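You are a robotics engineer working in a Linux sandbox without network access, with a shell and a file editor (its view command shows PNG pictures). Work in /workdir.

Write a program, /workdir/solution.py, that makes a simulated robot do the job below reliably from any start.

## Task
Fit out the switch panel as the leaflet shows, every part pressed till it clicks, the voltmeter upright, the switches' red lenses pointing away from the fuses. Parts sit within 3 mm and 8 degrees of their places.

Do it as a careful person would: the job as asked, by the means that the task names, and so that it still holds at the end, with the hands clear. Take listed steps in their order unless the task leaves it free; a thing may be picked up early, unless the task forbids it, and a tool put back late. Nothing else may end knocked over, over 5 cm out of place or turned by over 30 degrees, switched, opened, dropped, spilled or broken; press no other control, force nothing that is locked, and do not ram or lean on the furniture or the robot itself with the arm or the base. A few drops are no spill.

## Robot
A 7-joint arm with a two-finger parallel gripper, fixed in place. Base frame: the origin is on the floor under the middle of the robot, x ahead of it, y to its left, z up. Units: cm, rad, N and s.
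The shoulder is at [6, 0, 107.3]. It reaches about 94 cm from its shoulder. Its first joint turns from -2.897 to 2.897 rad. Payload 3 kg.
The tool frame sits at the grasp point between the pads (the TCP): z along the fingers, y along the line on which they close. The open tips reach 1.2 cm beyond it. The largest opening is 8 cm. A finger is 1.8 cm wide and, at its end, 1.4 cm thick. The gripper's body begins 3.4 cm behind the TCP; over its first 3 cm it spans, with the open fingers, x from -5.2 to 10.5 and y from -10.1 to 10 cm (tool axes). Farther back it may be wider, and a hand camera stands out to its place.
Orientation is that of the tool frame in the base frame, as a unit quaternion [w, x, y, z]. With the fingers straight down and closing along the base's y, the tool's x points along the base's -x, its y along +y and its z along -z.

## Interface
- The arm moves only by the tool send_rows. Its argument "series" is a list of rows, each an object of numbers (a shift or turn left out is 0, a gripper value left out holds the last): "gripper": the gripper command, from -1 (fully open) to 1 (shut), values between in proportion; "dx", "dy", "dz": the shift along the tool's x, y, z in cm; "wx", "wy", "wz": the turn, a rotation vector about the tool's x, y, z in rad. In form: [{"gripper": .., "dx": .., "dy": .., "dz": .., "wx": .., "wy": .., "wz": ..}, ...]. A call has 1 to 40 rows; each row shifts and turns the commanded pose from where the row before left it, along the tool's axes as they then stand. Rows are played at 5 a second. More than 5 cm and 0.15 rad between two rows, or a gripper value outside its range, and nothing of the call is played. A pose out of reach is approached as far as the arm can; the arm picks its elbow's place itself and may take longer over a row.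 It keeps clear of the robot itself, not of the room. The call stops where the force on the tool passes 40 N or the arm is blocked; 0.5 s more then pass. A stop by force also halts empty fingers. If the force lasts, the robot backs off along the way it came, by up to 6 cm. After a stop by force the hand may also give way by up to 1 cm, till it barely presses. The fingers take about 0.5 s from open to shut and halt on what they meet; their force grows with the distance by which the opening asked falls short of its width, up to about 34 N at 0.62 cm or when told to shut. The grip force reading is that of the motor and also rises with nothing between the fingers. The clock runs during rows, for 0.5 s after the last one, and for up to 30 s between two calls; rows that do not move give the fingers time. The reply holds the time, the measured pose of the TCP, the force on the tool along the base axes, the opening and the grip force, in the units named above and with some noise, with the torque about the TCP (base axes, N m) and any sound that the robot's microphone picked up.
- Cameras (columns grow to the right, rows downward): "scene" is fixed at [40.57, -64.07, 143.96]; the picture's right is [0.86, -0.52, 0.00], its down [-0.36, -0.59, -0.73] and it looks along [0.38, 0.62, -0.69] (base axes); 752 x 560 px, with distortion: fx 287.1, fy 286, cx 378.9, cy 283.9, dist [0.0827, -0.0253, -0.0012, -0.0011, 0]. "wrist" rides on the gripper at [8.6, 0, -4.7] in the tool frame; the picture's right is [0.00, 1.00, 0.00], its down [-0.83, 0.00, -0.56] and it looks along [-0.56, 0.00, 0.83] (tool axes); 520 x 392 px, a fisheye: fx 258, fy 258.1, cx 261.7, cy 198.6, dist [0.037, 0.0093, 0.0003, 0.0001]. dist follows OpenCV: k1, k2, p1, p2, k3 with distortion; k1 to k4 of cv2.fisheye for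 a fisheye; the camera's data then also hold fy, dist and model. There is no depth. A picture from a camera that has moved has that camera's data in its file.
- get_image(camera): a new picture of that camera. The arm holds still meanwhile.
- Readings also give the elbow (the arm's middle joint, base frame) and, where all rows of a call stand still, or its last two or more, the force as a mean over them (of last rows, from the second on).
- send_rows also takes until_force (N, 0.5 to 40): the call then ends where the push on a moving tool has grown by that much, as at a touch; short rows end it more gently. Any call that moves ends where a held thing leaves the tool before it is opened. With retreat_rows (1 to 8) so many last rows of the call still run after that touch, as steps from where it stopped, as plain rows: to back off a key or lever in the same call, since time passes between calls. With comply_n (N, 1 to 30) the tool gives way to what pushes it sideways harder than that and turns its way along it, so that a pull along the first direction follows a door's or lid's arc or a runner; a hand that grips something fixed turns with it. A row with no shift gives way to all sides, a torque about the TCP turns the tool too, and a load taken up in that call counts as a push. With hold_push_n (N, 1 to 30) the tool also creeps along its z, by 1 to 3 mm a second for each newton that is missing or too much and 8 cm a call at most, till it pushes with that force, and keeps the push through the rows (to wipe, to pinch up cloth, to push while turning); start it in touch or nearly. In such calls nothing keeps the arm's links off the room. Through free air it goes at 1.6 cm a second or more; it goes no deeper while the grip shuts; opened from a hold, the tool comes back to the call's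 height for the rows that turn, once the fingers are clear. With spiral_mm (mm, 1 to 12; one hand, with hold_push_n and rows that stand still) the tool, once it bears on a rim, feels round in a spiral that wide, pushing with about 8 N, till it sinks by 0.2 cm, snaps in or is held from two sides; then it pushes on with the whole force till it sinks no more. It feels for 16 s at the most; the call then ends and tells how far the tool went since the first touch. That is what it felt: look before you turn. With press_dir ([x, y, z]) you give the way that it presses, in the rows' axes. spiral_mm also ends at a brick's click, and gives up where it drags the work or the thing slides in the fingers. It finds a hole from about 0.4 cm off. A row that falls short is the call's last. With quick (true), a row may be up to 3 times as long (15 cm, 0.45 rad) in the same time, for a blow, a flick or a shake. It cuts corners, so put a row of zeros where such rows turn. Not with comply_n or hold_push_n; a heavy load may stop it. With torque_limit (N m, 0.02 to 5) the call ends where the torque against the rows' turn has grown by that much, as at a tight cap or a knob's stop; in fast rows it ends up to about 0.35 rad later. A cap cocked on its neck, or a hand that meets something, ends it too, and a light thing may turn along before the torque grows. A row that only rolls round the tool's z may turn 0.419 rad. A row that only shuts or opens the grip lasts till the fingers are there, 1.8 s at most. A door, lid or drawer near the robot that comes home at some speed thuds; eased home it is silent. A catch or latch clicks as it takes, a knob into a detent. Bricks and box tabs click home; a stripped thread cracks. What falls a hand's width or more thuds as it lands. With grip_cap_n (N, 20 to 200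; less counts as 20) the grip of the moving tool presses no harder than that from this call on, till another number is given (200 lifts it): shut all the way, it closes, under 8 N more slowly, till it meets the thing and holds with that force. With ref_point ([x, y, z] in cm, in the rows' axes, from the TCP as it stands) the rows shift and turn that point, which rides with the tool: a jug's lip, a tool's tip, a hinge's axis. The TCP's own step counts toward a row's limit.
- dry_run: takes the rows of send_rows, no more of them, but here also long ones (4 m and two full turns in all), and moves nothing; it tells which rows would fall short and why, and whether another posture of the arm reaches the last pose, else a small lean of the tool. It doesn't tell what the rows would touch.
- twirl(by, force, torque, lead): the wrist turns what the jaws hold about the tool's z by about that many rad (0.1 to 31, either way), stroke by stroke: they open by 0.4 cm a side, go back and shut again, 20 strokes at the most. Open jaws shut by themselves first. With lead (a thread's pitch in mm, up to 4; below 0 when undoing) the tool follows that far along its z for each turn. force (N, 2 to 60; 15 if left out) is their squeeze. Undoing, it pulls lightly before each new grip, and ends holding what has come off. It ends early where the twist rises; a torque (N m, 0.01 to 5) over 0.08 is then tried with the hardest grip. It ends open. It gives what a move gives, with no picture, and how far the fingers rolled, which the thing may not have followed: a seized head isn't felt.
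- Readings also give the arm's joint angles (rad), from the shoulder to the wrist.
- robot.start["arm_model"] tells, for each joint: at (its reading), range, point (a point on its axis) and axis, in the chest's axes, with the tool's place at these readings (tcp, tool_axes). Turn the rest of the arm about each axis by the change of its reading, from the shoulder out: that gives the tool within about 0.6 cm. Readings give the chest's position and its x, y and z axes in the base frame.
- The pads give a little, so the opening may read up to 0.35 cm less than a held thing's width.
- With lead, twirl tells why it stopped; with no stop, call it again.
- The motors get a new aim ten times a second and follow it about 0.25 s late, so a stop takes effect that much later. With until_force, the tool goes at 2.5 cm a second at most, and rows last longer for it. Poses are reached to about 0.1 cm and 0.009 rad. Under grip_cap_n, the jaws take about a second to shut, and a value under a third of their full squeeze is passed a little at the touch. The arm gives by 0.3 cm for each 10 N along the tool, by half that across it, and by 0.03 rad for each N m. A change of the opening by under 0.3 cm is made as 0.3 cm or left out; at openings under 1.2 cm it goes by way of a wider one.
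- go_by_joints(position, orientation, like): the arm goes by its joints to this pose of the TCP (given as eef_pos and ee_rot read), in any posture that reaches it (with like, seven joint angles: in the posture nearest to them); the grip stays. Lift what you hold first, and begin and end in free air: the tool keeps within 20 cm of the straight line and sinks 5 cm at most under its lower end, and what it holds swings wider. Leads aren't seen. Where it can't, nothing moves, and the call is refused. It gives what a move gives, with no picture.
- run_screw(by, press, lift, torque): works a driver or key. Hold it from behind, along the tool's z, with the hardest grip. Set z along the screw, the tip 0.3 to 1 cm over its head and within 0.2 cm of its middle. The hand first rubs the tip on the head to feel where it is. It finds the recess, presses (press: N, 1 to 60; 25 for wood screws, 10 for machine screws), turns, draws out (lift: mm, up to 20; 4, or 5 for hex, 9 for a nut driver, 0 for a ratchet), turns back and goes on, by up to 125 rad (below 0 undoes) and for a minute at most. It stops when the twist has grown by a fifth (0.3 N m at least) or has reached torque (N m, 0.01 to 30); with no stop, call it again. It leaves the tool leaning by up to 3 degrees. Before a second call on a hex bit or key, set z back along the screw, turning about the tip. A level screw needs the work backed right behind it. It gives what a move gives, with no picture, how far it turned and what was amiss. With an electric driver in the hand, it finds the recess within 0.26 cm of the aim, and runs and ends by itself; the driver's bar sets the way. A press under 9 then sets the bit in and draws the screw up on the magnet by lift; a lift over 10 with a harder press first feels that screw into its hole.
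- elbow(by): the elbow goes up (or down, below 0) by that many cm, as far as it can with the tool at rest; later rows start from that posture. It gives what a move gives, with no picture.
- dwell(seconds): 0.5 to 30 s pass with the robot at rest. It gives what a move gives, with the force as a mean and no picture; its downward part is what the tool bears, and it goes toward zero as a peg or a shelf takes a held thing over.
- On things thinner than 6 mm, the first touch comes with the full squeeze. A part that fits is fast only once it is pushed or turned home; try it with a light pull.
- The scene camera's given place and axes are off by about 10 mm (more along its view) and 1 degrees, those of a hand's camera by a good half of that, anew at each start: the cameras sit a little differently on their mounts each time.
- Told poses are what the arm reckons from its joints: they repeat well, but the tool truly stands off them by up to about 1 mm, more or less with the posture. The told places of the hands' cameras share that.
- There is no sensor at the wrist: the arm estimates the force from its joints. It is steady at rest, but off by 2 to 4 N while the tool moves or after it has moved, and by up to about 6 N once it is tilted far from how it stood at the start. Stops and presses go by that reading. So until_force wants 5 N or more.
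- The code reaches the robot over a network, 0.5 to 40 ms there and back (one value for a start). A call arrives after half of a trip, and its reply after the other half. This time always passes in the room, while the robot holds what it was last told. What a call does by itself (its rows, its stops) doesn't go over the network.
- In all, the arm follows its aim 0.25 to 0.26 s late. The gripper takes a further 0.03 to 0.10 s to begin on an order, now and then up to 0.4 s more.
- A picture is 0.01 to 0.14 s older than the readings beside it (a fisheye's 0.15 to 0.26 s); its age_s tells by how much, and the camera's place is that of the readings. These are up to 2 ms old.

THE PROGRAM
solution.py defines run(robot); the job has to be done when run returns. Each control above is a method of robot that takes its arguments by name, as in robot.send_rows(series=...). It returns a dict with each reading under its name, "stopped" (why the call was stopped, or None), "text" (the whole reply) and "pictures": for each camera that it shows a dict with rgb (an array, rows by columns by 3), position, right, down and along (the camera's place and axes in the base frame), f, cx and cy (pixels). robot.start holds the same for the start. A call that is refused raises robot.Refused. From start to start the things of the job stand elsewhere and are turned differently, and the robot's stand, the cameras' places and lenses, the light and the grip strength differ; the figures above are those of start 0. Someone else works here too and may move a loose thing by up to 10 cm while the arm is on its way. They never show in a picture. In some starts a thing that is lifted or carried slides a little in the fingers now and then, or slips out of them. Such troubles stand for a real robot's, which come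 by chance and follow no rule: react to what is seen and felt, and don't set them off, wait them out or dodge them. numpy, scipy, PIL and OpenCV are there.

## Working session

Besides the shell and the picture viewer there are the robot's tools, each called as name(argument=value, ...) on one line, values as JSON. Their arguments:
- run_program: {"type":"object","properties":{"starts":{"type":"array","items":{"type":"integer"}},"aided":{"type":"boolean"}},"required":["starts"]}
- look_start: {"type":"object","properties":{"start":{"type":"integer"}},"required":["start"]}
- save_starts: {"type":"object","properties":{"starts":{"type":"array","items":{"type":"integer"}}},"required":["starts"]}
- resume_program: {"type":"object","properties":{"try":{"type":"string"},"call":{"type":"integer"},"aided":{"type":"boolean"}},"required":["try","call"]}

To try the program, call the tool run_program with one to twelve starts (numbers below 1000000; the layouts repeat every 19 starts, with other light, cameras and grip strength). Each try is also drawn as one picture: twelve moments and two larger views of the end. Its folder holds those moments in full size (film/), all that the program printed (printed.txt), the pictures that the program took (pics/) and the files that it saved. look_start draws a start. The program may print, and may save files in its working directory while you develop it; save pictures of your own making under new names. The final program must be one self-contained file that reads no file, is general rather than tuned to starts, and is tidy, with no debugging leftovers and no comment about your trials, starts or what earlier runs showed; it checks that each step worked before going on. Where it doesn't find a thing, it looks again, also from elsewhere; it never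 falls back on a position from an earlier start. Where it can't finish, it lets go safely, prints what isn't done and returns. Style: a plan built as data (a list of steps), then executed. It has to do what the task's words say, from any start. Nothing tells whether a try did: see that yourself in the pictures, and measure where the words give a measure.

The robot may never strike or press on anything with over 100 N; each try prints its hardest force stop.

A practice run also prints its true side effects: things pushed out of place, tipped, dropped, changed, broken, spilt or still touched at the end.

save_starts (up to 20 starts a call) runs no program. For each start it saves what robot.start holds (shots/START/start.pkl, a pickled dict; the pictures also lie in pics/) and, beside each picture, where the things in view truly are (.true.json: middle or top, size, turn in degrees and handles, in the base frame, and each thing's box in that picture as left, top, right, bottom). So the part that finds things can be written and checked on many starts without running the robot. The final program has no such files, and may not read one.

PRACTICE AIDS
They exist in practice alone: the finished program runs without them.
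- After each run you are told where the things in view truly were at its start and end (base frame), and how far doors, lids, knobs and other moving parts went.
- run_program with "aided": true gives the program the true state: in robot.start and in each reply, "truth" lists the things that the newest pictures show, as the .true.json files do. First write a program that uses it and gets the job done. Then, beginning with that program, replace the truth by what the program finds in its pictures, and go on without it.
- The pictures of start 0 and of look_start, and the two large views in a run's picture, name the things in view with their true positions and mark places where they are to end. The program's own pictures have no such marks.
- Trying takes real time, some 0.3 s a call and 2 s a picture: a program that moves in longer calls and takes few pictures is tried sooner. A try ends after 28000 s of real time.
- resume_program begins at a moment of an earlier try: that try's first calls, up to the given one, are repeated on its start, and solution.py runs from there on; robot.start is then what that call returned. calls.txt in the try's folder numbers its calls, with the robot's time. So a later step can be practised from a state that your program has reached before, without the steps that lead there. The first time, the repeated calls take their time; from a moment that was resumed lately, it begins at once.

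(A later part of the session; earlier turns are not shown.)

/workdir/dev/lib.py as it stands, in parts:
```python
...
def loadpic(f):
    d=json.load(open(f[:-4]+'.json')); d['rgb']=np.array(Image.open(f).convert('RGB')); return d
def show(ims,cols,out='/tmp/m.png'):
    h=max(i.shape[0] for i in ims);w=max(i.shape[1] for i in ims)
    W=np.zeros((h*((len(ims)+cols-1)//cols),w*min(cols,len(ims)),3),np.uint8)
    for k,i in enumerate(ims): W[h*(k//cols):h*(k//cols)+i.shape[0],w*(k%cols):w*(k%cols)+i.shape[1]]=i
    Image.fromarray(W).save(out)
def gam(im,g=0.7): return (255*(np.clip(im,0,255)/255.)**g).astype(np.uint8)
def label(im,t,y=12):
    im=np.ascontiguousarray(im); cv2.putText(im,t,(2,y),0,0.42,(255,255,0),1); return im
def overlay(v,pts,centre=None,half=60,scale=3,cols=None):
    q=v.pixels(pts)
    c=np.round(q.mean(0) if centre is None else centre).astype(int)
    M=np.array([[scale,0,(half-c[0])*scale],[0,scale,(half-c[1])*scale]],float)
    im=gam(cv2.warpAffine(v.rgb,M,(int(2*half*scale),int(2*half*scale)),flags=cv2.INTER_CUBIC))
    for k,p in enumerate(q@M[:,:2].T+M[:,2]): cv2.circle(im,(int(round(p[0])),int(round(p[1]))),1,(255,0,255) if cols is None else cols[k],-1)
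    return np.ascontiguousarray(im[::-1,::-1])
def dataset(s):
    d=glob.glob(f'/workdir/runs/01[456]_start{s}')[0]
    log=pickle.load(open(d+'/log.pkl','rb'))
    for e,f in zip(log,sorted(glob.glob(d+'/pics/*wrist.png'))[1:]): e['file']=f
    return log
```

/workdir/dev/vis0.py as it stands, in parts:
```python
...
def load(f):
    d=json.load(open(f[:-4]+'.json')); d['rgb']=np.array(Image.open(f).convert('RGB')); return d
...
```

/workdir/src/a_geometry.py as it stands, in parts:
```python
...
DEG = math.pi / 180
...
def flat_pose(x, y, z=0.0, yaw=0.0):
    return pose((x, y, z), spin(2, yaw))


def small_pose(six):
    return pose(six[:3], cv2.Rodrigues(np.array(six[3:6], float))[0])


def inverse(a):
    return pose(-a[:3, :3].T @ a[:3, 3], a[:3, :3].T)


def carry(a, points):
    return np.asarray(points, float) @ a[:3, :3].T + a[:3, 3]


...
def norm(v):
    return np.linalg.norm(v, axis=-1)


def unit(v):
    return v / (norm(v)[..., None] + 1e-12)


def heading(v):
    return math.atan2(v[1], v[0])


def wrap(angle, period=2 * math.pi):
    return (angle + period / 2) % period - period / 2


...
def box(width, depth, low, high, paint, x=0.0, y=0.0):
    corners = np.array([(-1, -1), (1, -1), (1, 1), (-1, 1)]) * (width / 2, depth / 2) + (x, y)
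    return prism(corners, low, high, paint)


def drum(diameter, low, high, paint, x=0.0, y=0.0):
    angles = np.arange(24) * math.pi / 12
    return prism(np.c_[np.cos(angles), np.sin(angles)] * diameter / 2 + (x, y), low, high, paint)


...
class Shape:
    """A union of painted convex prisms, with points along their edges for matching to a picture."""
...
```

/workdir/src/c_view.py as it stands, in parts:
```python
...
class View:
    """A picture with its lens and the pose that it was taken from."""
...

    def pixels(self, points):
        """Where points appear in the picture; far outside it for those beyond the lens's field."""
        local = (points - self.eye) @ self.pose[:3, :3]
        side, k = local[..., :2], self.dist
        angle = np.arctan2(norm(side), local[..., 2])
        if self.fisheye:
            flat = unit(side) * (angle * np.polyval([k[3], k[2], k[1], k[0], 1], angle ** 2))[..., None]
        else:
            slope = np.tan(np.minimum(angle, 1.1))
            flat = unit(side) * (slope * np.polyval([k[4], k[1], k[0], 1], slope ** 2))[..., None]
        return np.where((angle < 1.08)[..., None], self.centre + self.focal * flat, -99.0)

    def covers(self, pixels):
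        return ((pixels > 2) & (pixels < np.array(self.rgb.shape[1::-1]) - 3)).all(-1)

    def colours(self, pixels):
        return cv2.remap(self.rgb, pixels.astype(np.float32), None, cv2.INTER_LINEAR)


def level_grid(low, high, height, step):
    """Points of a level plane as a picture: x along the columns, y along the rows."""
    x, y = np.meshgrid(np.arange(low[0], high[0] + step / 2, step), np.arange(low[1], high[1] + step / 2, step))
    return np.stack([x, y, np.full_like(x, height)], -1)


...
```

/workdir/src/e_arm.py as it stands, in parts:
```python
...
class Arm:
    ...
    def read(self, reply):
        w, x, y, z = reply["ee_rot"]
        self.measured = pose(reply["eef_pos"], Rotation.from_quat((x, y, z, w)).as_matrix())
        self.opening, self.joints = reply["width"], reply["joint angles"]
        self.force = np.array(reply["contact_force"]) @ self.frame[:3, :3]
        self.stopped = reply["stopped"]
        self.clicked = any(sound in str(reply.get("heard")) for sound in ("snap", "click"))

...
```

View /tmp/m.png

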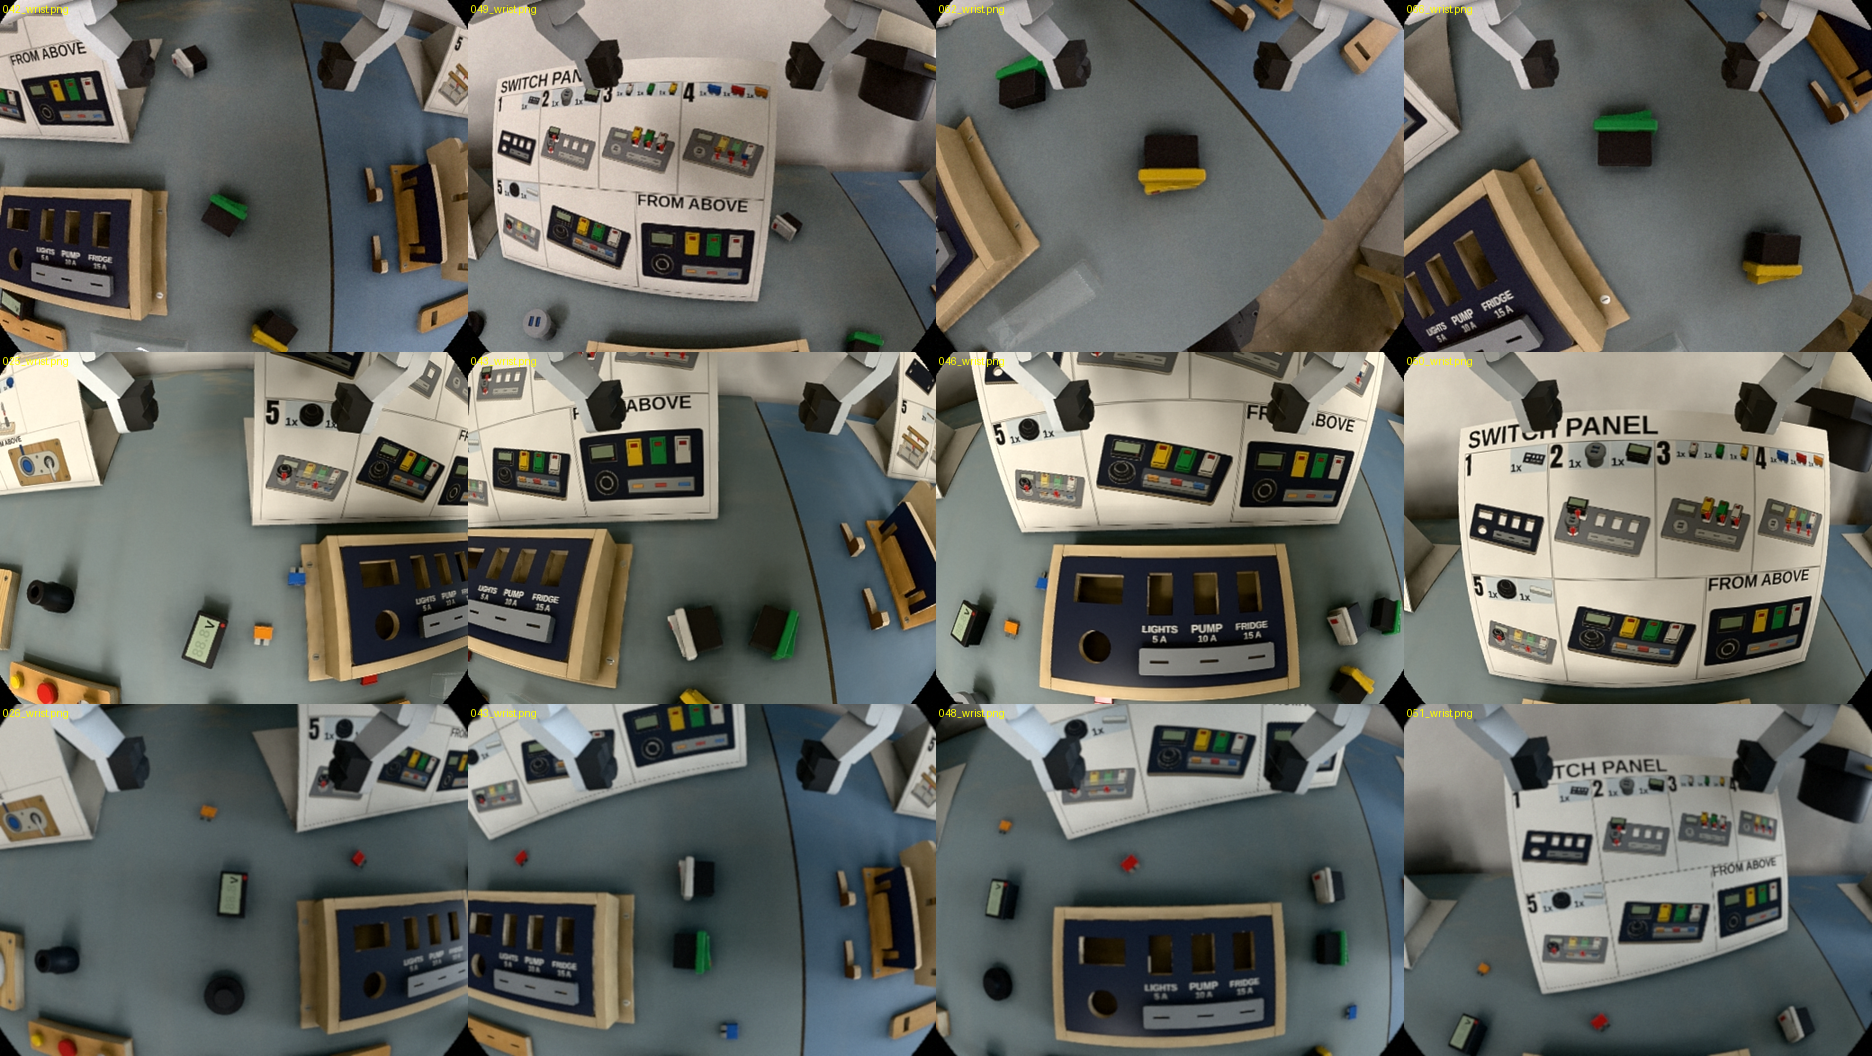

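```bash
cd /workdir; cat > /tmp/t.py <<'EOF'
exec(open('/workdir/dev/lib.py').read())
ims=[]
for s in (0,16,4):
    L=dataset(s);F=L[0]['frame']
    st=pickle.load(open(f'/workdir/shots/{s}/start.pkl','rb'))
    for v in (View(st['pictures']['scene']),View(loadpic(L[11]['file']))):
        v.pose=inverse(F)@v.told
        im=gam(v.rgb).copy()
        for z,c in ((20,(255,0,0)),(30,(0,255,0))):
          for x in (25,35,45):
            for y in (15,25,35):
                q=v.pixels(np.array([x,y,z],float)); cv2.circle(im,tuple(int(t) for t in q),2,c,-1)
        print(s,v.eye)
        ims.append(im if not v.fisheye else im[::-1,::-1])
show(ims[::2]+ims[1::2],3)
EOF
python3 /tmp/t.py
```

```text
0 [ 55.47 -31.53  69.96]
0 [-0.08  1.4  30.18]
16 [-28.884 -23.413  53.98 ]
16 [-0.005  1.469 30.29 ]
4 [ 9.197  1.918 69.57 ]
4 [ 0.04   1.433 30.23 ]
```

View /tmp/m.png

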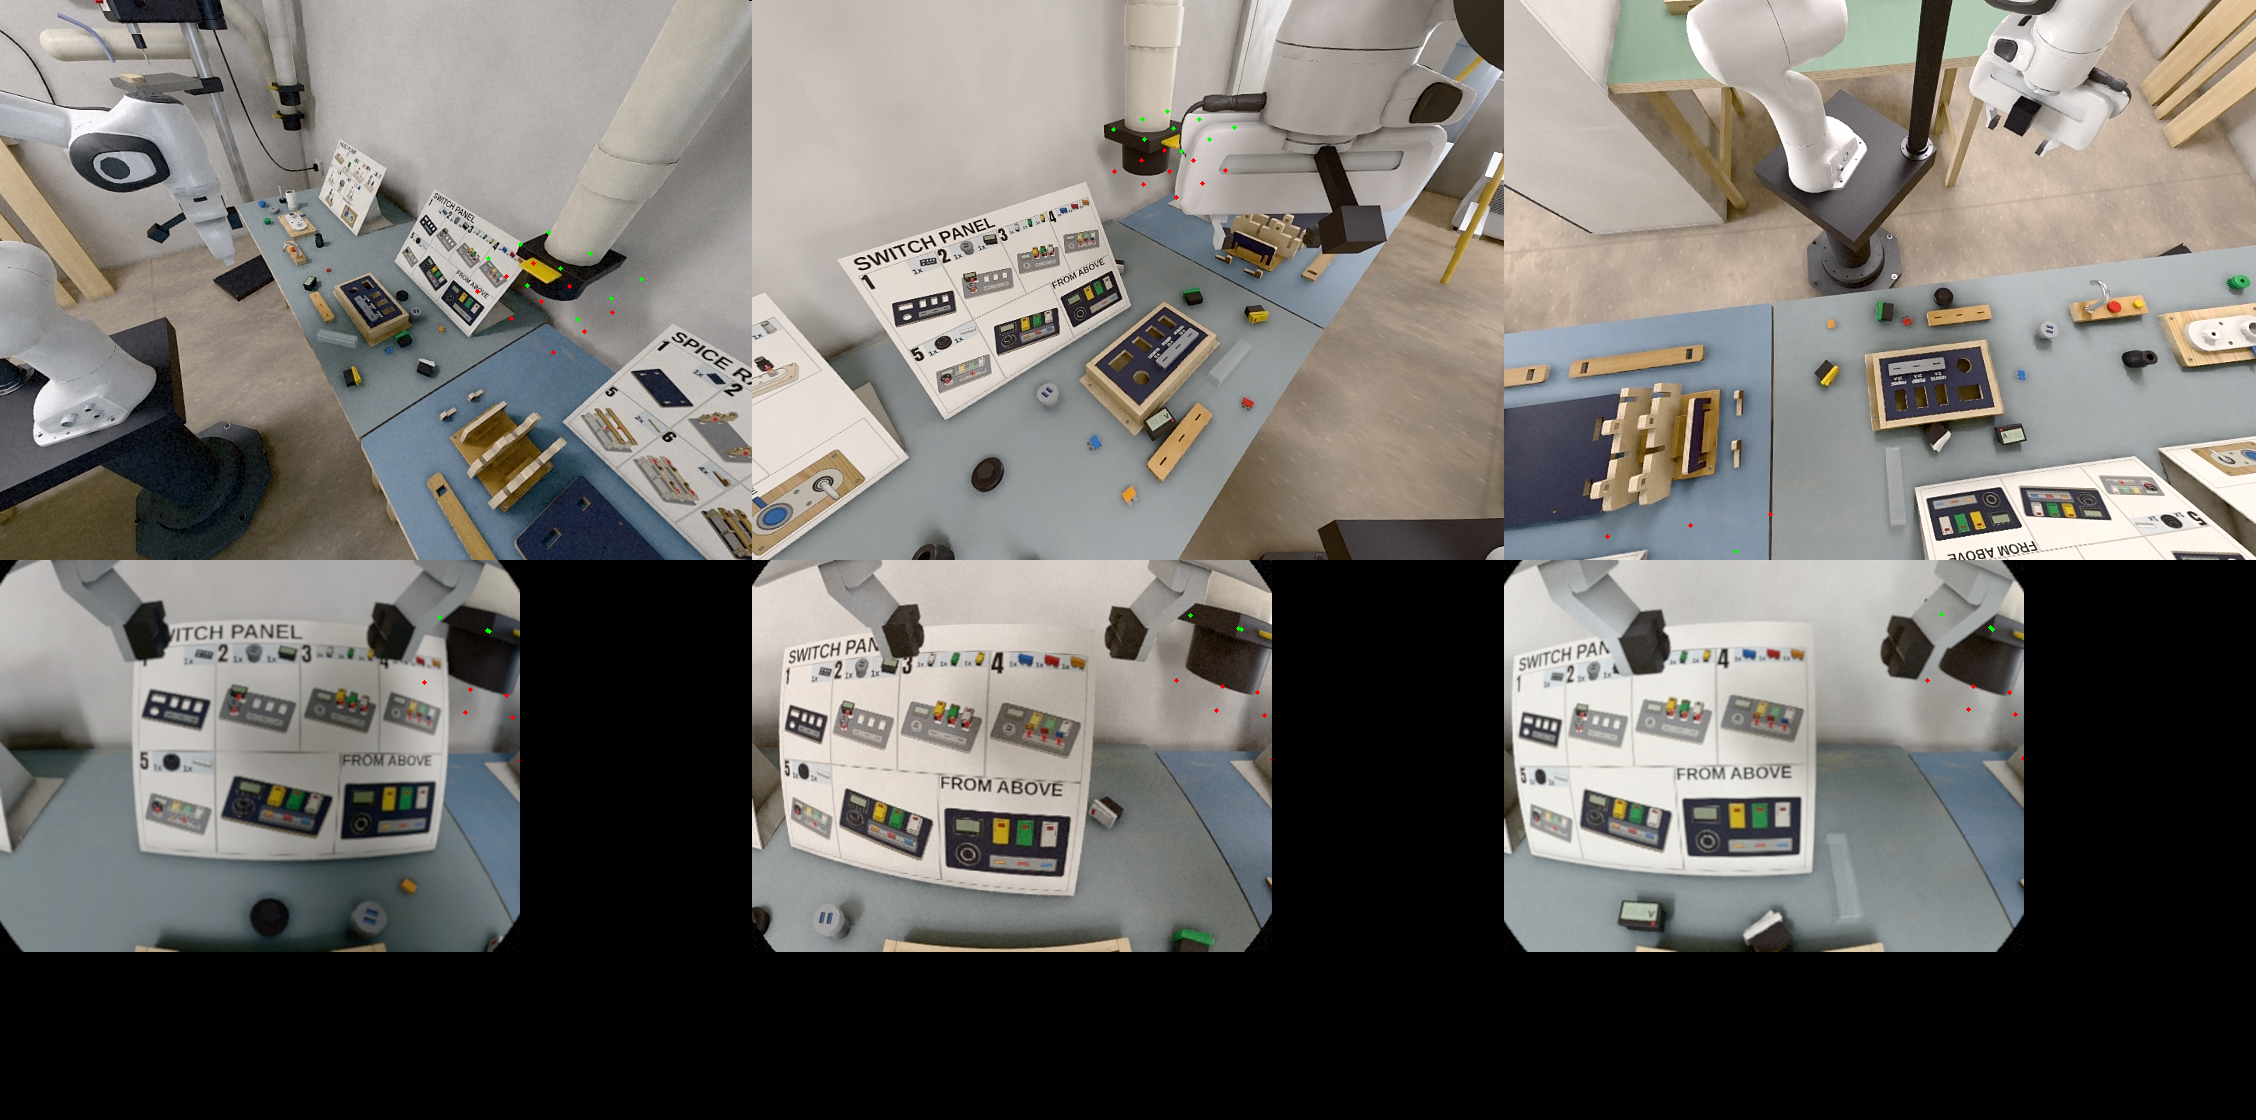

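```bash
cd /workdir; cat > /tmp/t.py <<'EOF'
exec(open('/workdir/dev/lib.py').read())
ims=[]
S=Shape(box(15,15,28.5,31.5,'a',31,27),drum(10.5,22,60,'a',31,27),box(9,7,29.5,30.5,'a',31,16.5),spacing=0.7)
for s in range(19):
    L=dataset(s);F=L[0]['frame']
    st=pickle.load(open(f'/workdir/shots/{s}/start.pkl','rb'))
    v=View(st['pictures']['scene']); v.pose=inverse(F)@v.told
    c=v.pixels(np.array([31,24,30.]))
    if v.covers(c): ims.append(label(overlay(v,S.points,c,90,2)[::-1,::-1],str(s)))
show(ims[:12],6)
EOF
python3 /tmp/t.py
```

```text
(no output)
```

View /tmp/m.png

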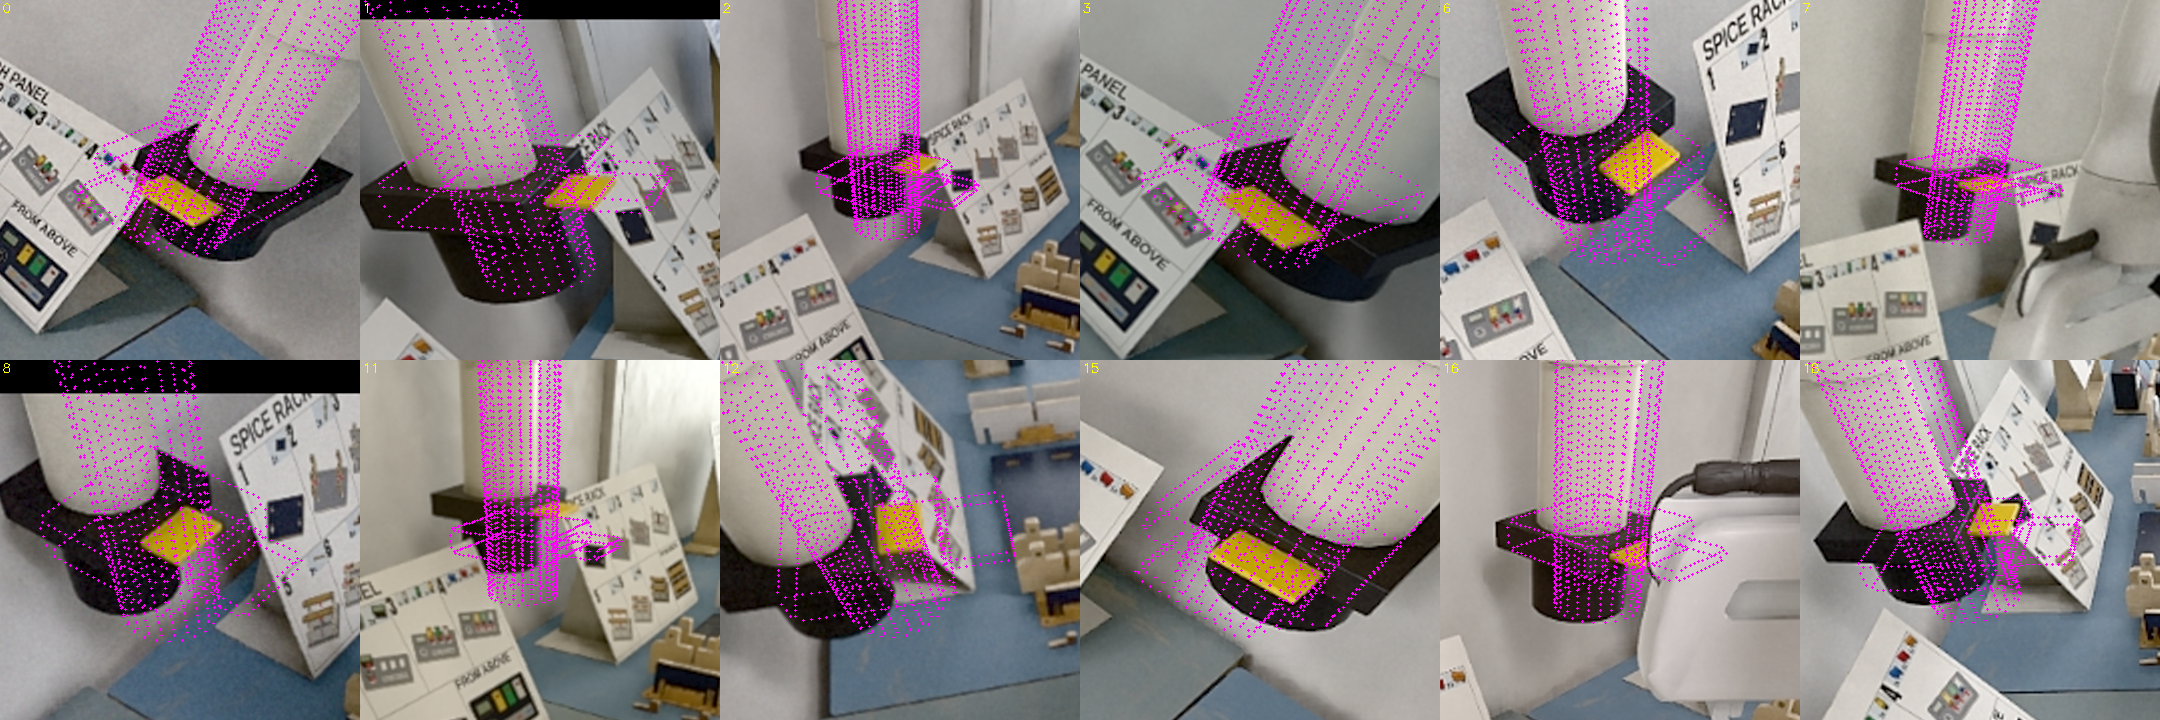

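```bash
cd /workdir; python3 - <<'EOF'
import re
p='src/c_view.py'; s=open(p).read()
old=s[s.index('    def pixels(self, points):'):s.index('        angle = np.arctan2')]
s=s.replace(old,'''    def pixels(self, points, model=None):
        """Where points appear in the picture, far outside it beyond the lens's field; model: their frame in the camera's."""
        local = carry(inverse(self.pose) if model is None else model, points)
        side, k = local[..., :2], self.dist
''')
open(p,'w').write(s)
EOF
cat > /tmp/ba.py <<'EOF'
exec(open('/workdir/dev/lib.py').read())
from scipy.optimize import least_squares
def rect(cx,cy,w,h,z,sp=0.4,m=0.25):
    c=np.array([(cx-w/2,cy-h/2,z),(cx+w/2,cy-h/2,z),(cx+w/2,cy+h/2,z),(cx-w/2,cy+h/2,z)]);P=[];T=[]
    for i,n in zip(range(4),sp):
        a,b=c[i],c[(i+1)%4]; t=np.linspace(m,1-m,n)[:,None]; P.append(a+t*(b-a)); T.append(np.tile(unit(b-a),(n,1)))
    return np.concatenate(P),np.concatenate(T)
def circ(cx,cy,r,z,n=20):
    a=np.arange(n)*2*np.pi/n
    return np.c_[cx+r*np.cos(a),cy+r*np.sin(a),z+0*a],np.c_[-np.sin(a),np.cos(a),0*a]
G0=dict(vu=-6.4,vv=2.6,vw=4.56,vh=2.6,r1=-0.8,r2=3.2,r3=7.2,rv=2.4,rw=2.16,rh=3.74,cu=-6.4,cv=-2.5,cr=1.44,bu=3.2,bv=-3.4,bw=11.2,bh=2.2,bz=5.1,s1=-0.8,s2=3.2,s3=7.2,sv=-3.4,sw=1.5,sh=0.22,fw=21,fh=11.5,fs=1.,h=4.3,fx=0,fy=0)
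def model(P):
    g=type('o',(),P)
    E=[rect(g.vu,g.vv,g.vw,g.vh,g.h,(6,4,6,4))]+[rect(u,g.rv,g.rw,g.rh,g.h,(3,6,3,6)) for u in (g.r1,g.r2,g.r3)]+[circ(g.cu,g.cv,g.cr,g.h),rect(g.fx,g.fy,g.fw,g.fh,g.h,(20,12,20,12),0.08),rect(g.bu,g.bv,g.bw,g.bh,g.bz,(14,4,14,4),0.15)]
    return np.concatenate([e[0] for e in E]),np.concatenate([e[1] for e in E])
def search(v,rel,P,T,rad):
    q=v.pixels(P,rel); t=unit(v.pixels(P+0.02*T,rel)-q); n=t[:,::-1]*(-1,1)
    s=np.arange(-rad-1,rad+1.01,0.25)
    g=sum(v.colours(q[:,None]+s[None,:,None]*n[:,None]+o*t[:,None]) for o in (-1.5,0,1.5))
    g=norm(gaussian_filter1d(g/3,2.5,axis=1,order=1))[:,4:-4]*4; s=s[4:-4]
    pk=(g>=np.roll(g,1,1))&(g>=np.roll(g,-1,1)); pk[:,[0,-1]]=False
    k=np.argmax(g*pk*np.exp(-0.5*(s/rad)**2),1).clip(1,len(s)-2); i=np.arange(len(k))
    a,b,c=g[i,k-1],g[i,k],g[i,k+1]
    off=s[k]+0.25*np.clip(0.5*(a-c)/(a-2*b+c-1e-9),-1,1)
    ok=(b>4)&v.covers(q)&(q[:,1]<285)&pk[i,k]
    return q+off[:,None]*n,n,ok
def run(s,free=()):
    L=dataset(s);F=L[0]['frame'];vs=[View(loadpic(e['file'])) for e in L[:5]]
    P=dict(G0,c0=0,c1=0,c2=0,c3=0,c4=0,c5=0,x=0,y=0,z=0,a=0); f0=vs[0].focal.copy()
    def rels(Q):
        for v in vs: v.focal=f0*Q['fs']
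        return [inverse(v.told@small_pose([Q['c%d'%i] for i in range(6)]))@F@flat_pose(Q['x'],Q['y'],Q['z'],Q['a']) for v in vs]
    def fit(keys,rad,sc):
        E=model(P); M=[search(v,r,*E,rad) for v,r in zip(vs,rels(P))]
        x0=np.array([P[k] for k in keys],float)
        def res(x):
            Q=dict(P,**dict(zip(keys,x))); E=model(Q)[0]
            return np.concatenate([(((v.pixels(E,r)-q)*n).sum(1))[ok] for v,r,(q,n,ok) in zip(vs,rels(Q),M)]+[(x-x0)*0.3])
        o=least_squares(res,x0,loss='cauchy',f_scale=sc,x_scale='jac',max_nfev=8); P.update(zip(keys,o.x)); return np.median(abs(o.fun)),len(o.fun)
    base=['c%d'%i for i in range(6)]+['x','y','z','a']
    for rad in (16,14,12,10,8,6,4,3): r=fit(base,rad,rad/4)
    for rad in (3,2): r=fit(base+list(free),rad,0.4)
    Fb=F@flat_pose(P['x'],P['y'],P['z'],P['a'])
    tr=[t for t in L[0]['truth'] if 'fascia' in t['name']][0]
    err=np.r_[Fb[:2,3]-tr['centre'][:2],Fb[2,3]-74,wrap(heading(Fb[:2,0])-tr['yaw']*DEG)/DEG]
    return P,err,r
if __name__=='__main__':
  for free in ((),('fs',)):
    for s in range(19):
        P,err,r=run(s,free)
        print(s,np.array([P['c%d'%i] for i in range(6)]),'err',err.round(2),'fs %.4f res %.2f n %d'%(P['fs'],*r))
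EOF
time python3 /tmp/ba.py
```

```text
0 [ 0.482 -0.295  0.594 -0.006  0.002  0.007] err [ 0.02 -0.08  0.01  0.17] fs 1.0000 res 0.34 n 925
1 [ 0.038  0.132  1.03   0.    -0.007  0.014] err [ 0.03 -0.03 -0.09 -0.65] fs 1.0000 res 0.25 n 942
2 [ 0.483  0.109  1.522 -0.005  0.003 -0.006] err [-0.09  0.03  0.09  0.52] fs 1.0000 res 0.25 n 951
3 [ 0.043  0.585 -0.317 -0.007  0.009 -0.006] err [ 0.04 -0.04  0.1   0.12] fs 1.0000 res 0.22 n 973
4 [ 0.569  0.561  1.132  0.005 -0.002 -0.007] err [-0.   -0.14 -0.01  0.15] fs 1.0000 res 0.32 n 955
5 [ 0.333 -0.353  0.732  0.004 -0.001 -0.01 ] err [-0.02  0.06 -0.02  0.6 ] fs 1.0000 res 0.38 n 936
6 [ 0.106 -0.461 -0.819 -0.001 -0.002 -0.   ] err [-0.02 -0.    0.03 -0.04] fs 1.0000 res 0.23 n 943
7 [ 0.135 -0.126  0.489  0.003  0.001  0.024] err [ 0.66 -0.55  0.26 -1.31] fs 1.0000 res 0.40 n 798
8 [ 0.634  0.038  0.671 -0.01  -0.006  0.004] err [-0.06 -0.05  0.12 -0.56] fs 1.0000 res 0.34 n 955
9 [ 0.122  0.332 -0.74  -0.008 -0.003  0.005] err [ 0.03 -0.07  0.03 -0.02] fs 1.0000 res 0.28 n 967
10 [-0.241  0.021 -0.494 -0.005  0.01  -0.014] err [ 0.02 -0.09  0.06  1.04] fs 1.0000 res 0.46 n 948
11 [ 0.245  0.093  0.049 -0.004 -0.001  0.014] err [-0.01 -0.04  0.01 -0.13] fs 1.0000 res 0.22 n 951
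12 [-0.486  0.238 -0.339 -0.006  0.004 -0.005] err [-0.15  0.03 -0.01  0.39] fs 1.0000 res 0.37 n 956
13 [-0.073  0.384  1.053 -0.002  0.012 -0.01 ] err [-0.07 -0.04 -0.03  0.81] fs 1.0000 res 0.25 n 942
14 [ 0.223 -0.058 -0.261 -0.002  0.007 -0.005] err [-0.04 -0.07  0.01  0.19] fs 1.0000 res 0.19 n 947
15 [ 0.238 -0.09  -0.713 -0.011 -0.012 -0.005] err [-0.02 -0.14  0.07  0.42] fs 1.0000 res 0.22 n 957
16 [ 0.219 -0.681 -0.319 -0.001 -0.001 -0.009] err [-0.03 -0.08 -0.02  0.18] fs 1.0000 res 0.22 n 950
17 [ 0.451  0.042 -0.066  0.     0.001 -0.02 ] err [ 0.05 -0.01  0.03  0.85] fs 1.0000 res 0.28 n 943
18 [-0.235  0.227 -0.778  0.008 -0.007  0.001] err [-0.    0.13  0.07  0.1 ] fs 1.0000 res 0.30 n 945
0 [ 0.509 -0.261  0.84  -0.004  0.001  0.008] err [ 0.02 -0.08  0.02  0.12] fs 0.9872 res 0.33 n 929
1 [ 0.042  0.126  0.983 -0.    -0.007  0.014] err [ 0.03 -0.03 -0.09 -0.66] fs 1.0025 res 0.25 n 944
2 [ 0.487  0.11   1.557 -0.005  0.003 -0.006] err [-0.09  0.03  0.09  0.5 ] fs 0.9982 res 0.25 n 952
3 [ 0.047  0.594 -0.253 -0.007  0.009 -0.006] err [ 0.04 -0.04  0.11  0.11] fs 0.9969 res 0.22 n 974
4 [ 0.566  0.564  1.306  0.005 -0.002 -0.007] err [ 0.   -0.14  0.    0.16] fs 0.9908 res 0.30 n 955
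5 [ 0.317 -0.333  0.981  0.005 -0.    -0.011] err [-0.02  0.06  0.    0.64] fs 0.9868 res 0.35 n 937
6 [ 0.098 -0.456 -0.759 -0.001 -0.002 -0.001] err [-0.02 -0.    0.04 -0.02] fs 0.9970 res 0.23 n 944
7 [ 0.033 -0.104  0.915  0.006  0.007 -0.006] err [ 0.65 -0.53  0.3   0.52] fs 0.9791 res 0.34 n 796
8 [ 0.632  0.045  0.761 -0.009 -0.006  0.004] err [-0.06 -0.05  0.12 -0.54] fs 0.9954 res 0.33 n 956
9 [ 0.134  0.35  -0.507 -0.007 -0.004  0.005] err [ 0.03 -0.07  0.04 -0.04] fs 0.9888 res 0.25 n 969
10 [-0.178  0.028 -0.1   -0.005  0.007 -0.01 ] err [ 0.02 -0.09  0.07  0.8 ] fs 0.9812 res 0.47 n 950
11 [ 0.235  0.092  0.013 -0.004 -0.001  0.014] err [-0.01 -0.04  0.01 -0.1 ] fs 1.0017 res 0.22 n 952
12 [-0.444  0.249 -0.041 -0.005  0.002 -0.002] err [-0.15  0.03  0.01  0.18] fs 0.9854 res 0.34 n 958
13 [-0.071  0.385  1.08  -0.001  0.012 -0.01 ] err [-0.07 -0.04 -0.02  0.8 ] fs 0.9986 res 0.25 n 944
14 [ 0.219 -0.056 -0.221 -0.002  0.007 -0.005] err [-0.04 -0.07  0.01  0.2 ] fs 0.9980 res 0.19 n 948
15 [ 0.227 -0.08  -0.601 -0.01  -0.012 -0.005] err [-0.02 -0.14  0.07  0.45] fs 0.9946 res 0.22 n 958
16 [ 0.215 -0.67  -0.239 -0.001 -0.001 -0.009] err [-0.03 -0.08 -0.01  0.2 ] fs 0.9959 res 0.22 n 950
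17 [ 0.46   0.043  0.019  0.     0.    -0.019] err [ 0.05 -0.01  0.04  0.82] fs 0.9958 res 0.28 n 944
18 [-0.235  0.238 -0.652  0.009 -0.007  0.001] err [-0.    0.13  0.08  0.08] fs 0.9938 res 0.29 n 947
real	0m33.515s
user	1m3.100s
sys	0m0.272s
```

```bash
cd /workdir; cat > /tmp/ba2.py <<'EOF'
__name__='x'
exec(open('/tmp/ba.py').read())
def single(v,rel,P,rads=(4,3,2)):
    E=model(P)
    for rad in rads:
        q,n,ok=search(v,rel,*E,rad)
        o=least_squares(lambda x:(((v.pixels(E[0],rel@small_pose(x))-q)*n).sum(1))[ok],np.zeros(6),loss='cauchy',f_scale=0.4,x_scale='jac',max_nfev=8)
        rel=rel@small_pose(o.x)
    return rel,np.median(abs(o.fun))
GG=[]
for s in range(19):
    if s==7: continue
    P,err,r=run(s)
    L=dataset(s);F=L[0]['frame']@flat_pose(P['x'],P['y'],P['z'],P['a']);vs=[View(loadpic(e['file'])) for e in L[:5]]
    M=small_pose([P['c%d'%i] for i in range(6)])
    R=[single(v,inverse(v.told@M)@F,P) for v in vs]
    # joint: per-view poses + lens + geometry
    rels=[r[0] for r in R]; f0=vs[0].focal.copy();c0=vs[0].centre.copy();d0=vs[0].dist.copy()
    keys=[k for k in G0 if k[0] not in 's' and k not in('fs','h','r1','r3','rv')]; E=model(G0); S=[search(v,r,*E,2) for v,r in zip(vs,rels)]
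    def res(x):
        for v in vs: v.focal=f0*(1+x[30]); v.centre=c0+x[31:33]; v.dist=d0+np.r_[x[33],np.zeros(len(d0)-1)]
        E=model(dict(G0,**{k:G0[k]+d for k,d in zip(keys,x[34:])}))[0]
        return np.concatenate([(((v.pixels(E,r@small_pose(x[6*i:6*i+6]))-q)*n).sum(1))[ok] for i,(v,r,(q,n,ok)) in enumerate(zip(vs,rels,S))]+[x[34:]*1.])
    o=least_squares(res,np.zeros(34+len(keys)),loss='cauchy',f_scale=0.3,x_scale='jac',max_nfev=12)
    GG.append(o.x[34:])
    print(s,'joint %.2f'%r[0],'single',np.round([r[1] for r in R],2),'lens',o.x[30:34],'%.2f'%np.median(abs(o.fun)))
print({k:(round(G0[k]+m,3).item(),round(d,3).item()) for k,m,d in zip(keys,np.median(GG,0),np.std(GG,0))})
EOF
time python3 /tmp/ba2.py
```

```text
0 joint 0.34 single [0.36 0.28 0.28 0.31 0.32] lens [-0.002 -1.985 -1.554 -0.003] 0.15
1 joint 0.25 single [0.24 0.15 0.19 0.16 0.15] lens [-0.004 -1.665 -0.59   0.002] 0.13
2 joint 0.25 single [0.23 0.18 0.17 0.23 0.18] lens [-0.003 -3.194 -0.906  0.001] 0.13
3 joint 0.22 single [0.26 0.16 0.2  0.25 0.17] lens [-0.008 -0.077 -3.658 -0.001] 0.15
4 joint 0.32 single [0.34 0.25 0.29 0.34 0.26] lens [-0.002 -2.236 -0.128  0.004] 0.13
5 joint 0.38 single [0.36 0.31 0.3  0.34 0.29] lens [-0.001 -2.337 -1.037 -0.002] 0.13
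6 joint 0.23 single [0.22 0.17 0.2  0.18 0.21] lens [-0.01  -1.504 -2.933  0.002] 0.11
8 joint 0.34 single [0.34 0.26 0.23 0.24 0.24] lens [-0.003 -0.667 -0.178  0.01 ] 0.14
9 joint 0.28 single [0.32 0.24 0.23 0.26 0.27] lens [-0.003 -0.305 -0.423  0.005] 0.13
10 joint 0.46 single [0.46 0.42 0.36 0.45 0.45] lens [ 0.01  -0.723  0.301 -0.007] 0.14
11 joint 0.22 single [0.17 0.17 0.23 0.2  0.22] lens [-0.005 -0.462 -0.711  0.002] 0.13
12 joint 0.37 single [0.38 0.29 0.3  0.34 0.27] lens [ 0.005 -1.177 -0.911  0.002] 0.13
13 joint 0.25 single [0.25 0.15 0.2  0.16 0.19] lens [-0.002 -0.244 -0.302  0.006] 0.14
14 joint 0.19 single [0.17 0.2  0.16 0.17 0.19] lens [-0.003 -1.697 -0.738  0.002] 0.11
15 joint 0.22 single [0.23 0.15 0.2  0.21 0.21] lens [-0.01  -0.783 -2.264  0.007] 0.14
16 joint 0.22 single [0.3  0.19 0.2  0.19 0.19] lens [-0.006 -0.45  -0.939  0.004] 0.13
17 joint 0.28 single [0.28 0.22 0.24 0.23 0.2 ] lens [-0.002 -0.136 -0.111  0.001] 0.14
18 joint 0.30 single [0.33 0.28 0.22 0.29 0.28] lens [-0.003 -1.752 -2.18  -0.002] 0.12
{'vu': (-6.4, 0.019), 'vv': (2.597, 0.057), 'vw': (4.576, 0.016), 'vh': (2.472, 0.113), 'r2': (3.211, 0.01), 'rw': (2.176, 0.008), 'rh': (3.776, 0.012), 'cu': (-6.394, 0.017), 'cv': (-2.493, 0.009), 'cr': (1.453, 0.004), 'bu': (3.205, 0.008), 'bv': (-3.394, 0.011), 'bw': (11.234, 0.018), 'bh': (2.254, 0.021), 'bz': (5.083, 0.01), 'fw': (20.967, 0.069), 'fh': (11.482, 0.039), 'fx': (-0.006, 0.016), 'fy': (-0.015, 0.013)}
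real	0m37.621s
user	1m8.549s
sys	0m0.162s
```

```bash
cd /workdir; cat > /tmp/t.py <<'EOF'
__name__='x'
exec(open('/tmp/ba.py').read())
ims=[]
for s in (1,10):
    P,err,r=run(s)
    L=dataset(s);F=L[0]['frame']@flat_pose(P['x'],P['y'],P['z'],P['a']);vs=[View(loadpic(e['file'])) for e in L[:5]]
    M=small_pose([P['c%d'%i] for i in range(6)])
    for v in vs[1:]:
        v.pose=inverse(F)@v.told@M
        g=level_grid((-11.5,-6.5),(1.5,6.5),4.3,0.028)
        im=gam(v.colours(v.pixels(g))).copy()
        for p in model(G0)[0]: cv2.circle(im,(int((p[0]+11.5)/0.028),int((p[1]+6.5)/0.028)),1,(255,0,255),-1)
        ims.append(im[::-1])
show(ims,4)
EOF
python3 /tmp/t.py
```

```text
(no output)
```

View /tmp/m.png

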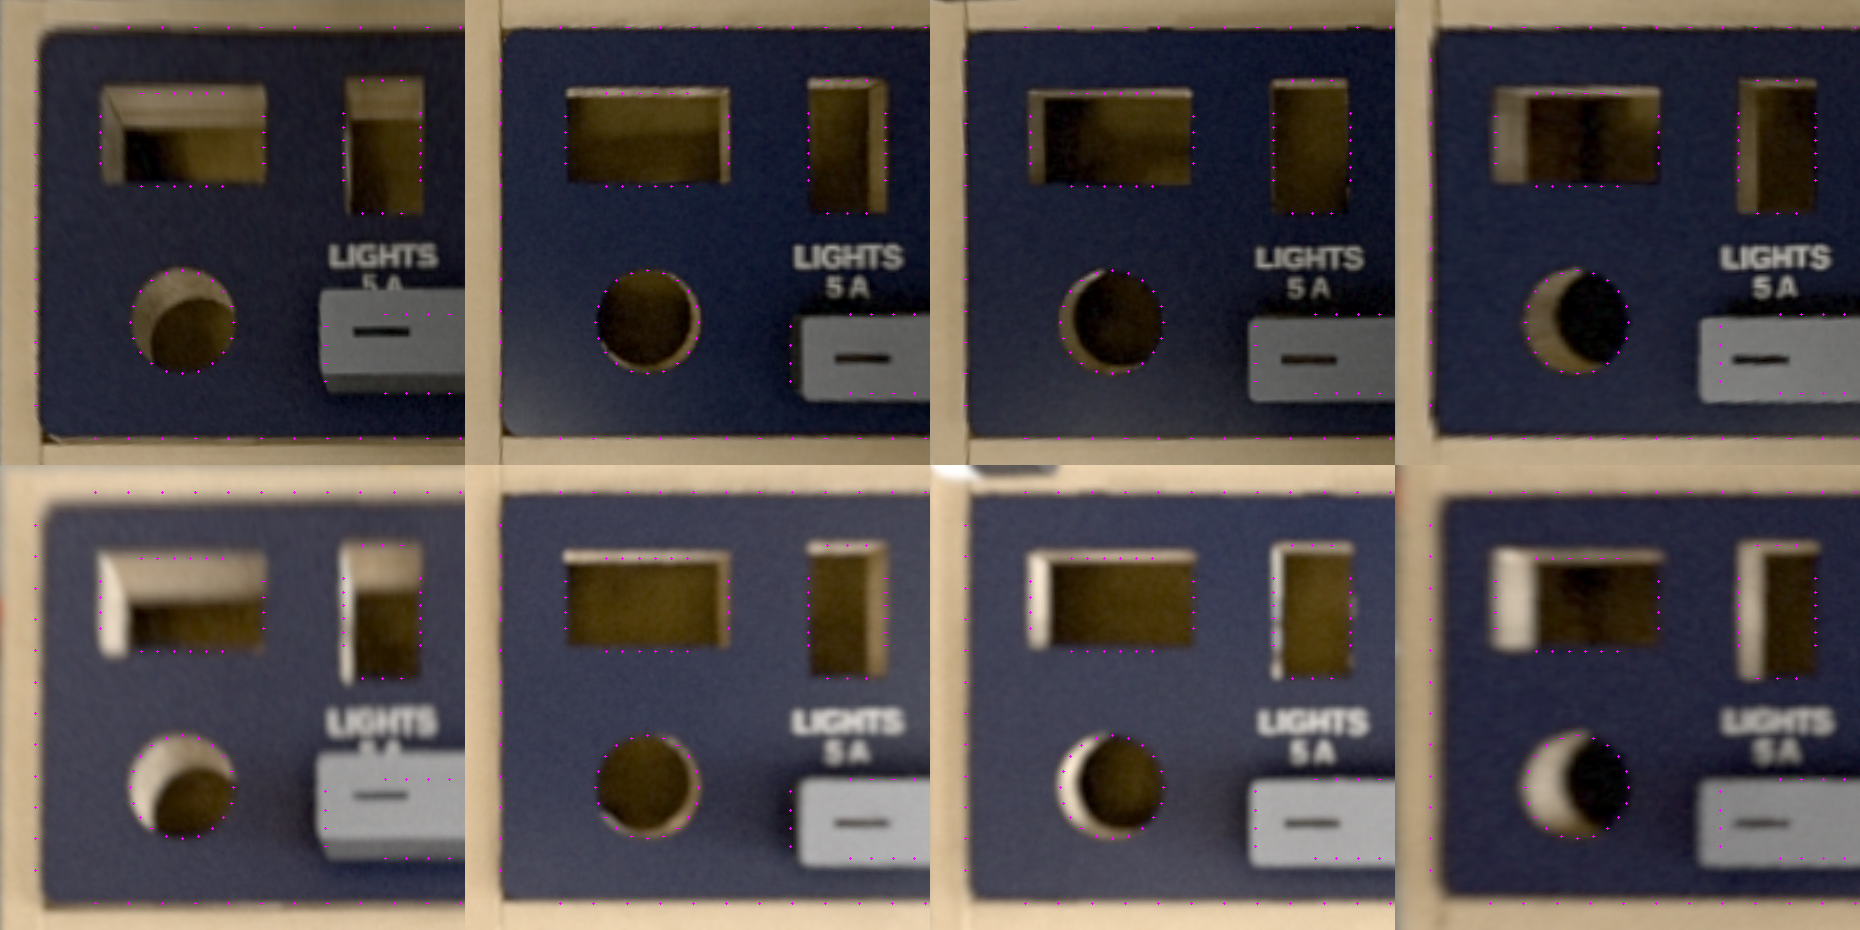

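```bash
cd /workdir; python3 - <<'EOF'
s=open('/tmp/ba.py').read()
s=s.replace("vv=2.6,vw=4.56,vh=2.6","vv=2.7,vw=4.56,vh=2.66")
s=s.replace("""    g=sum(v.colours(q[:,None]+s[None,:,None]*n[:,None]+o*t[:,None]) for o in (-1.5,0,1.5))
""","""    if not hasattr(v,'lin'): v.lin=((v.rgb/255)**GAM*255).astype(np.float32)
    g=sum(cv2.remap(v.lin,(q[:,None]+s[None,:,None]*n[:,None]+o*t[:,None]).astype(np.float32),None,cv2.INTER_CUBIC) for o in (-1.5,0,1.5))
""").replace("np.argmax(g*pk*","np.argmax(np.sqrt(g)*pk*").replace("ok=(b>4)","ok=(b>0.6)").replace("def search","GAM=2.2\ndef search")
open('/tmp/ba.py','w').write(s)
EOF
time python3 /tmp/ba2.py
```

```text
0 joint 0.22 single [0.16 0.18 0.23 0.18 0.21] lens [-0.007 -0.037 -0.442  0.005] 0.11
1 joint 0.25 single [0.19 0.18 0.23 0.25 0.22] lens [ 0.003 -0.84  -0.58  -0.001] 0.12
2 joint 0.26 single [0.25 0.19 0.2  0.21 0.24] lens [ 0.001 -1.982  0.515  0.003] 0.13
3 joint 0.25 single [0.17 0.18 0.26 0.25 0.21] lens [-0.013 -0.151 -0.811  0.004] 0.13
4 joint 0.35 single [0.21 0.16 0.17 0.2  0.3 ] lens [ 0.012 -2.566 -0.958 -0.005] 0.13
5 joint 0.24 single [0.21 0.2  0.19 0.24 0.22] lens [-0.004 -1.306 -0.253  0.002] 0.11
6 joint 0.25 single [0.21 0.17 0.16 0.24 0.2 ] lens [-0.008 -0.916 -0.4    0.008] 0.10
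8 joint 0.27 single [0.21 0.16 0.23 0.25 0.23] lens [ 0.001 -0.471 -1.39   0.005] 0.12
9 joint 0.22 single [0.18 0.15 0.2  0.25 0.23] lens [-0.01  -1.001 -1.558  0.006] 0.12
10 joint 0.24 single [0.27 0.14 0.17 0.23 0.19] lens [-0.006 -2.498 -0.382  0.005] 0.12
11 joint 0.23 single [0.16 0.14 0.18 0.22 0.18] lens [-0.004 -2.659 -2.978 -0.002] 0.12
12 joint 0.25 single [0.19 0.18 0.21 0.22 0.21] lens [-0.004 -1.725 -1.284  0.005] 0.12
13 joint 0.23 single [0.21 0.17 0.16 0.22 0.2 ] lens [ 0.002 -1.379  0.056  0.004] 0.11
14 joint 0.23 single [0.22 0.16 0.16 0.19 0.24] lens [ 0.005 -1.099  0.641 -0.004] 0.11
15 joint 0.24 single [0.2  0.15 0.19 0.2  0.23] lens [ 0.001 -0.9    0.068  0.004] 0.14
16 joint 0.20 single [0.22 0.15 0.18 0.22 0.2 ] lens [-0.004 -0.21  -1.773 -0.001] 0.14
17 joint 0.26 single [0.26 0.16 0.18 0.24 0.22] lens [-0.009 -0.098 -0.922  0.005] 0.11
18 joint 0.25 single [0.2  0.14 0.19 0.27 0.19] lens [-0.005 -1.051 -1.403  0.003] 0.10
{'vu': (-6.398, 0.015), 'vv': (2.703, 0.016), 'vw': (4.568, 0.02), 'vh': (2.7, 0.029), 'r2': (3.207, 0.008), 'rw': (2.188, 0.015), 'rh': (3.791, 0.036), 'cu': (-6.385, 0.014), 'cv': (-2.481, 0.016), 'cr': (1.455, 0.007), 'bu': (3.214, 0.007), 'bv': (-3.39, 0.014), 'bw': (11.183, 0.021), 'bh': (2.189, 0.011), 'bz': (5.12, 0.028), 'fw': (21.08, 0.021), 'fh': (11.587, 0.016), 'fx': (0.008, 0.009), 'fy': (0.006, 0.016)}
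real	0m38.279s
user	1m2.590s
sys	0m0.293s
```

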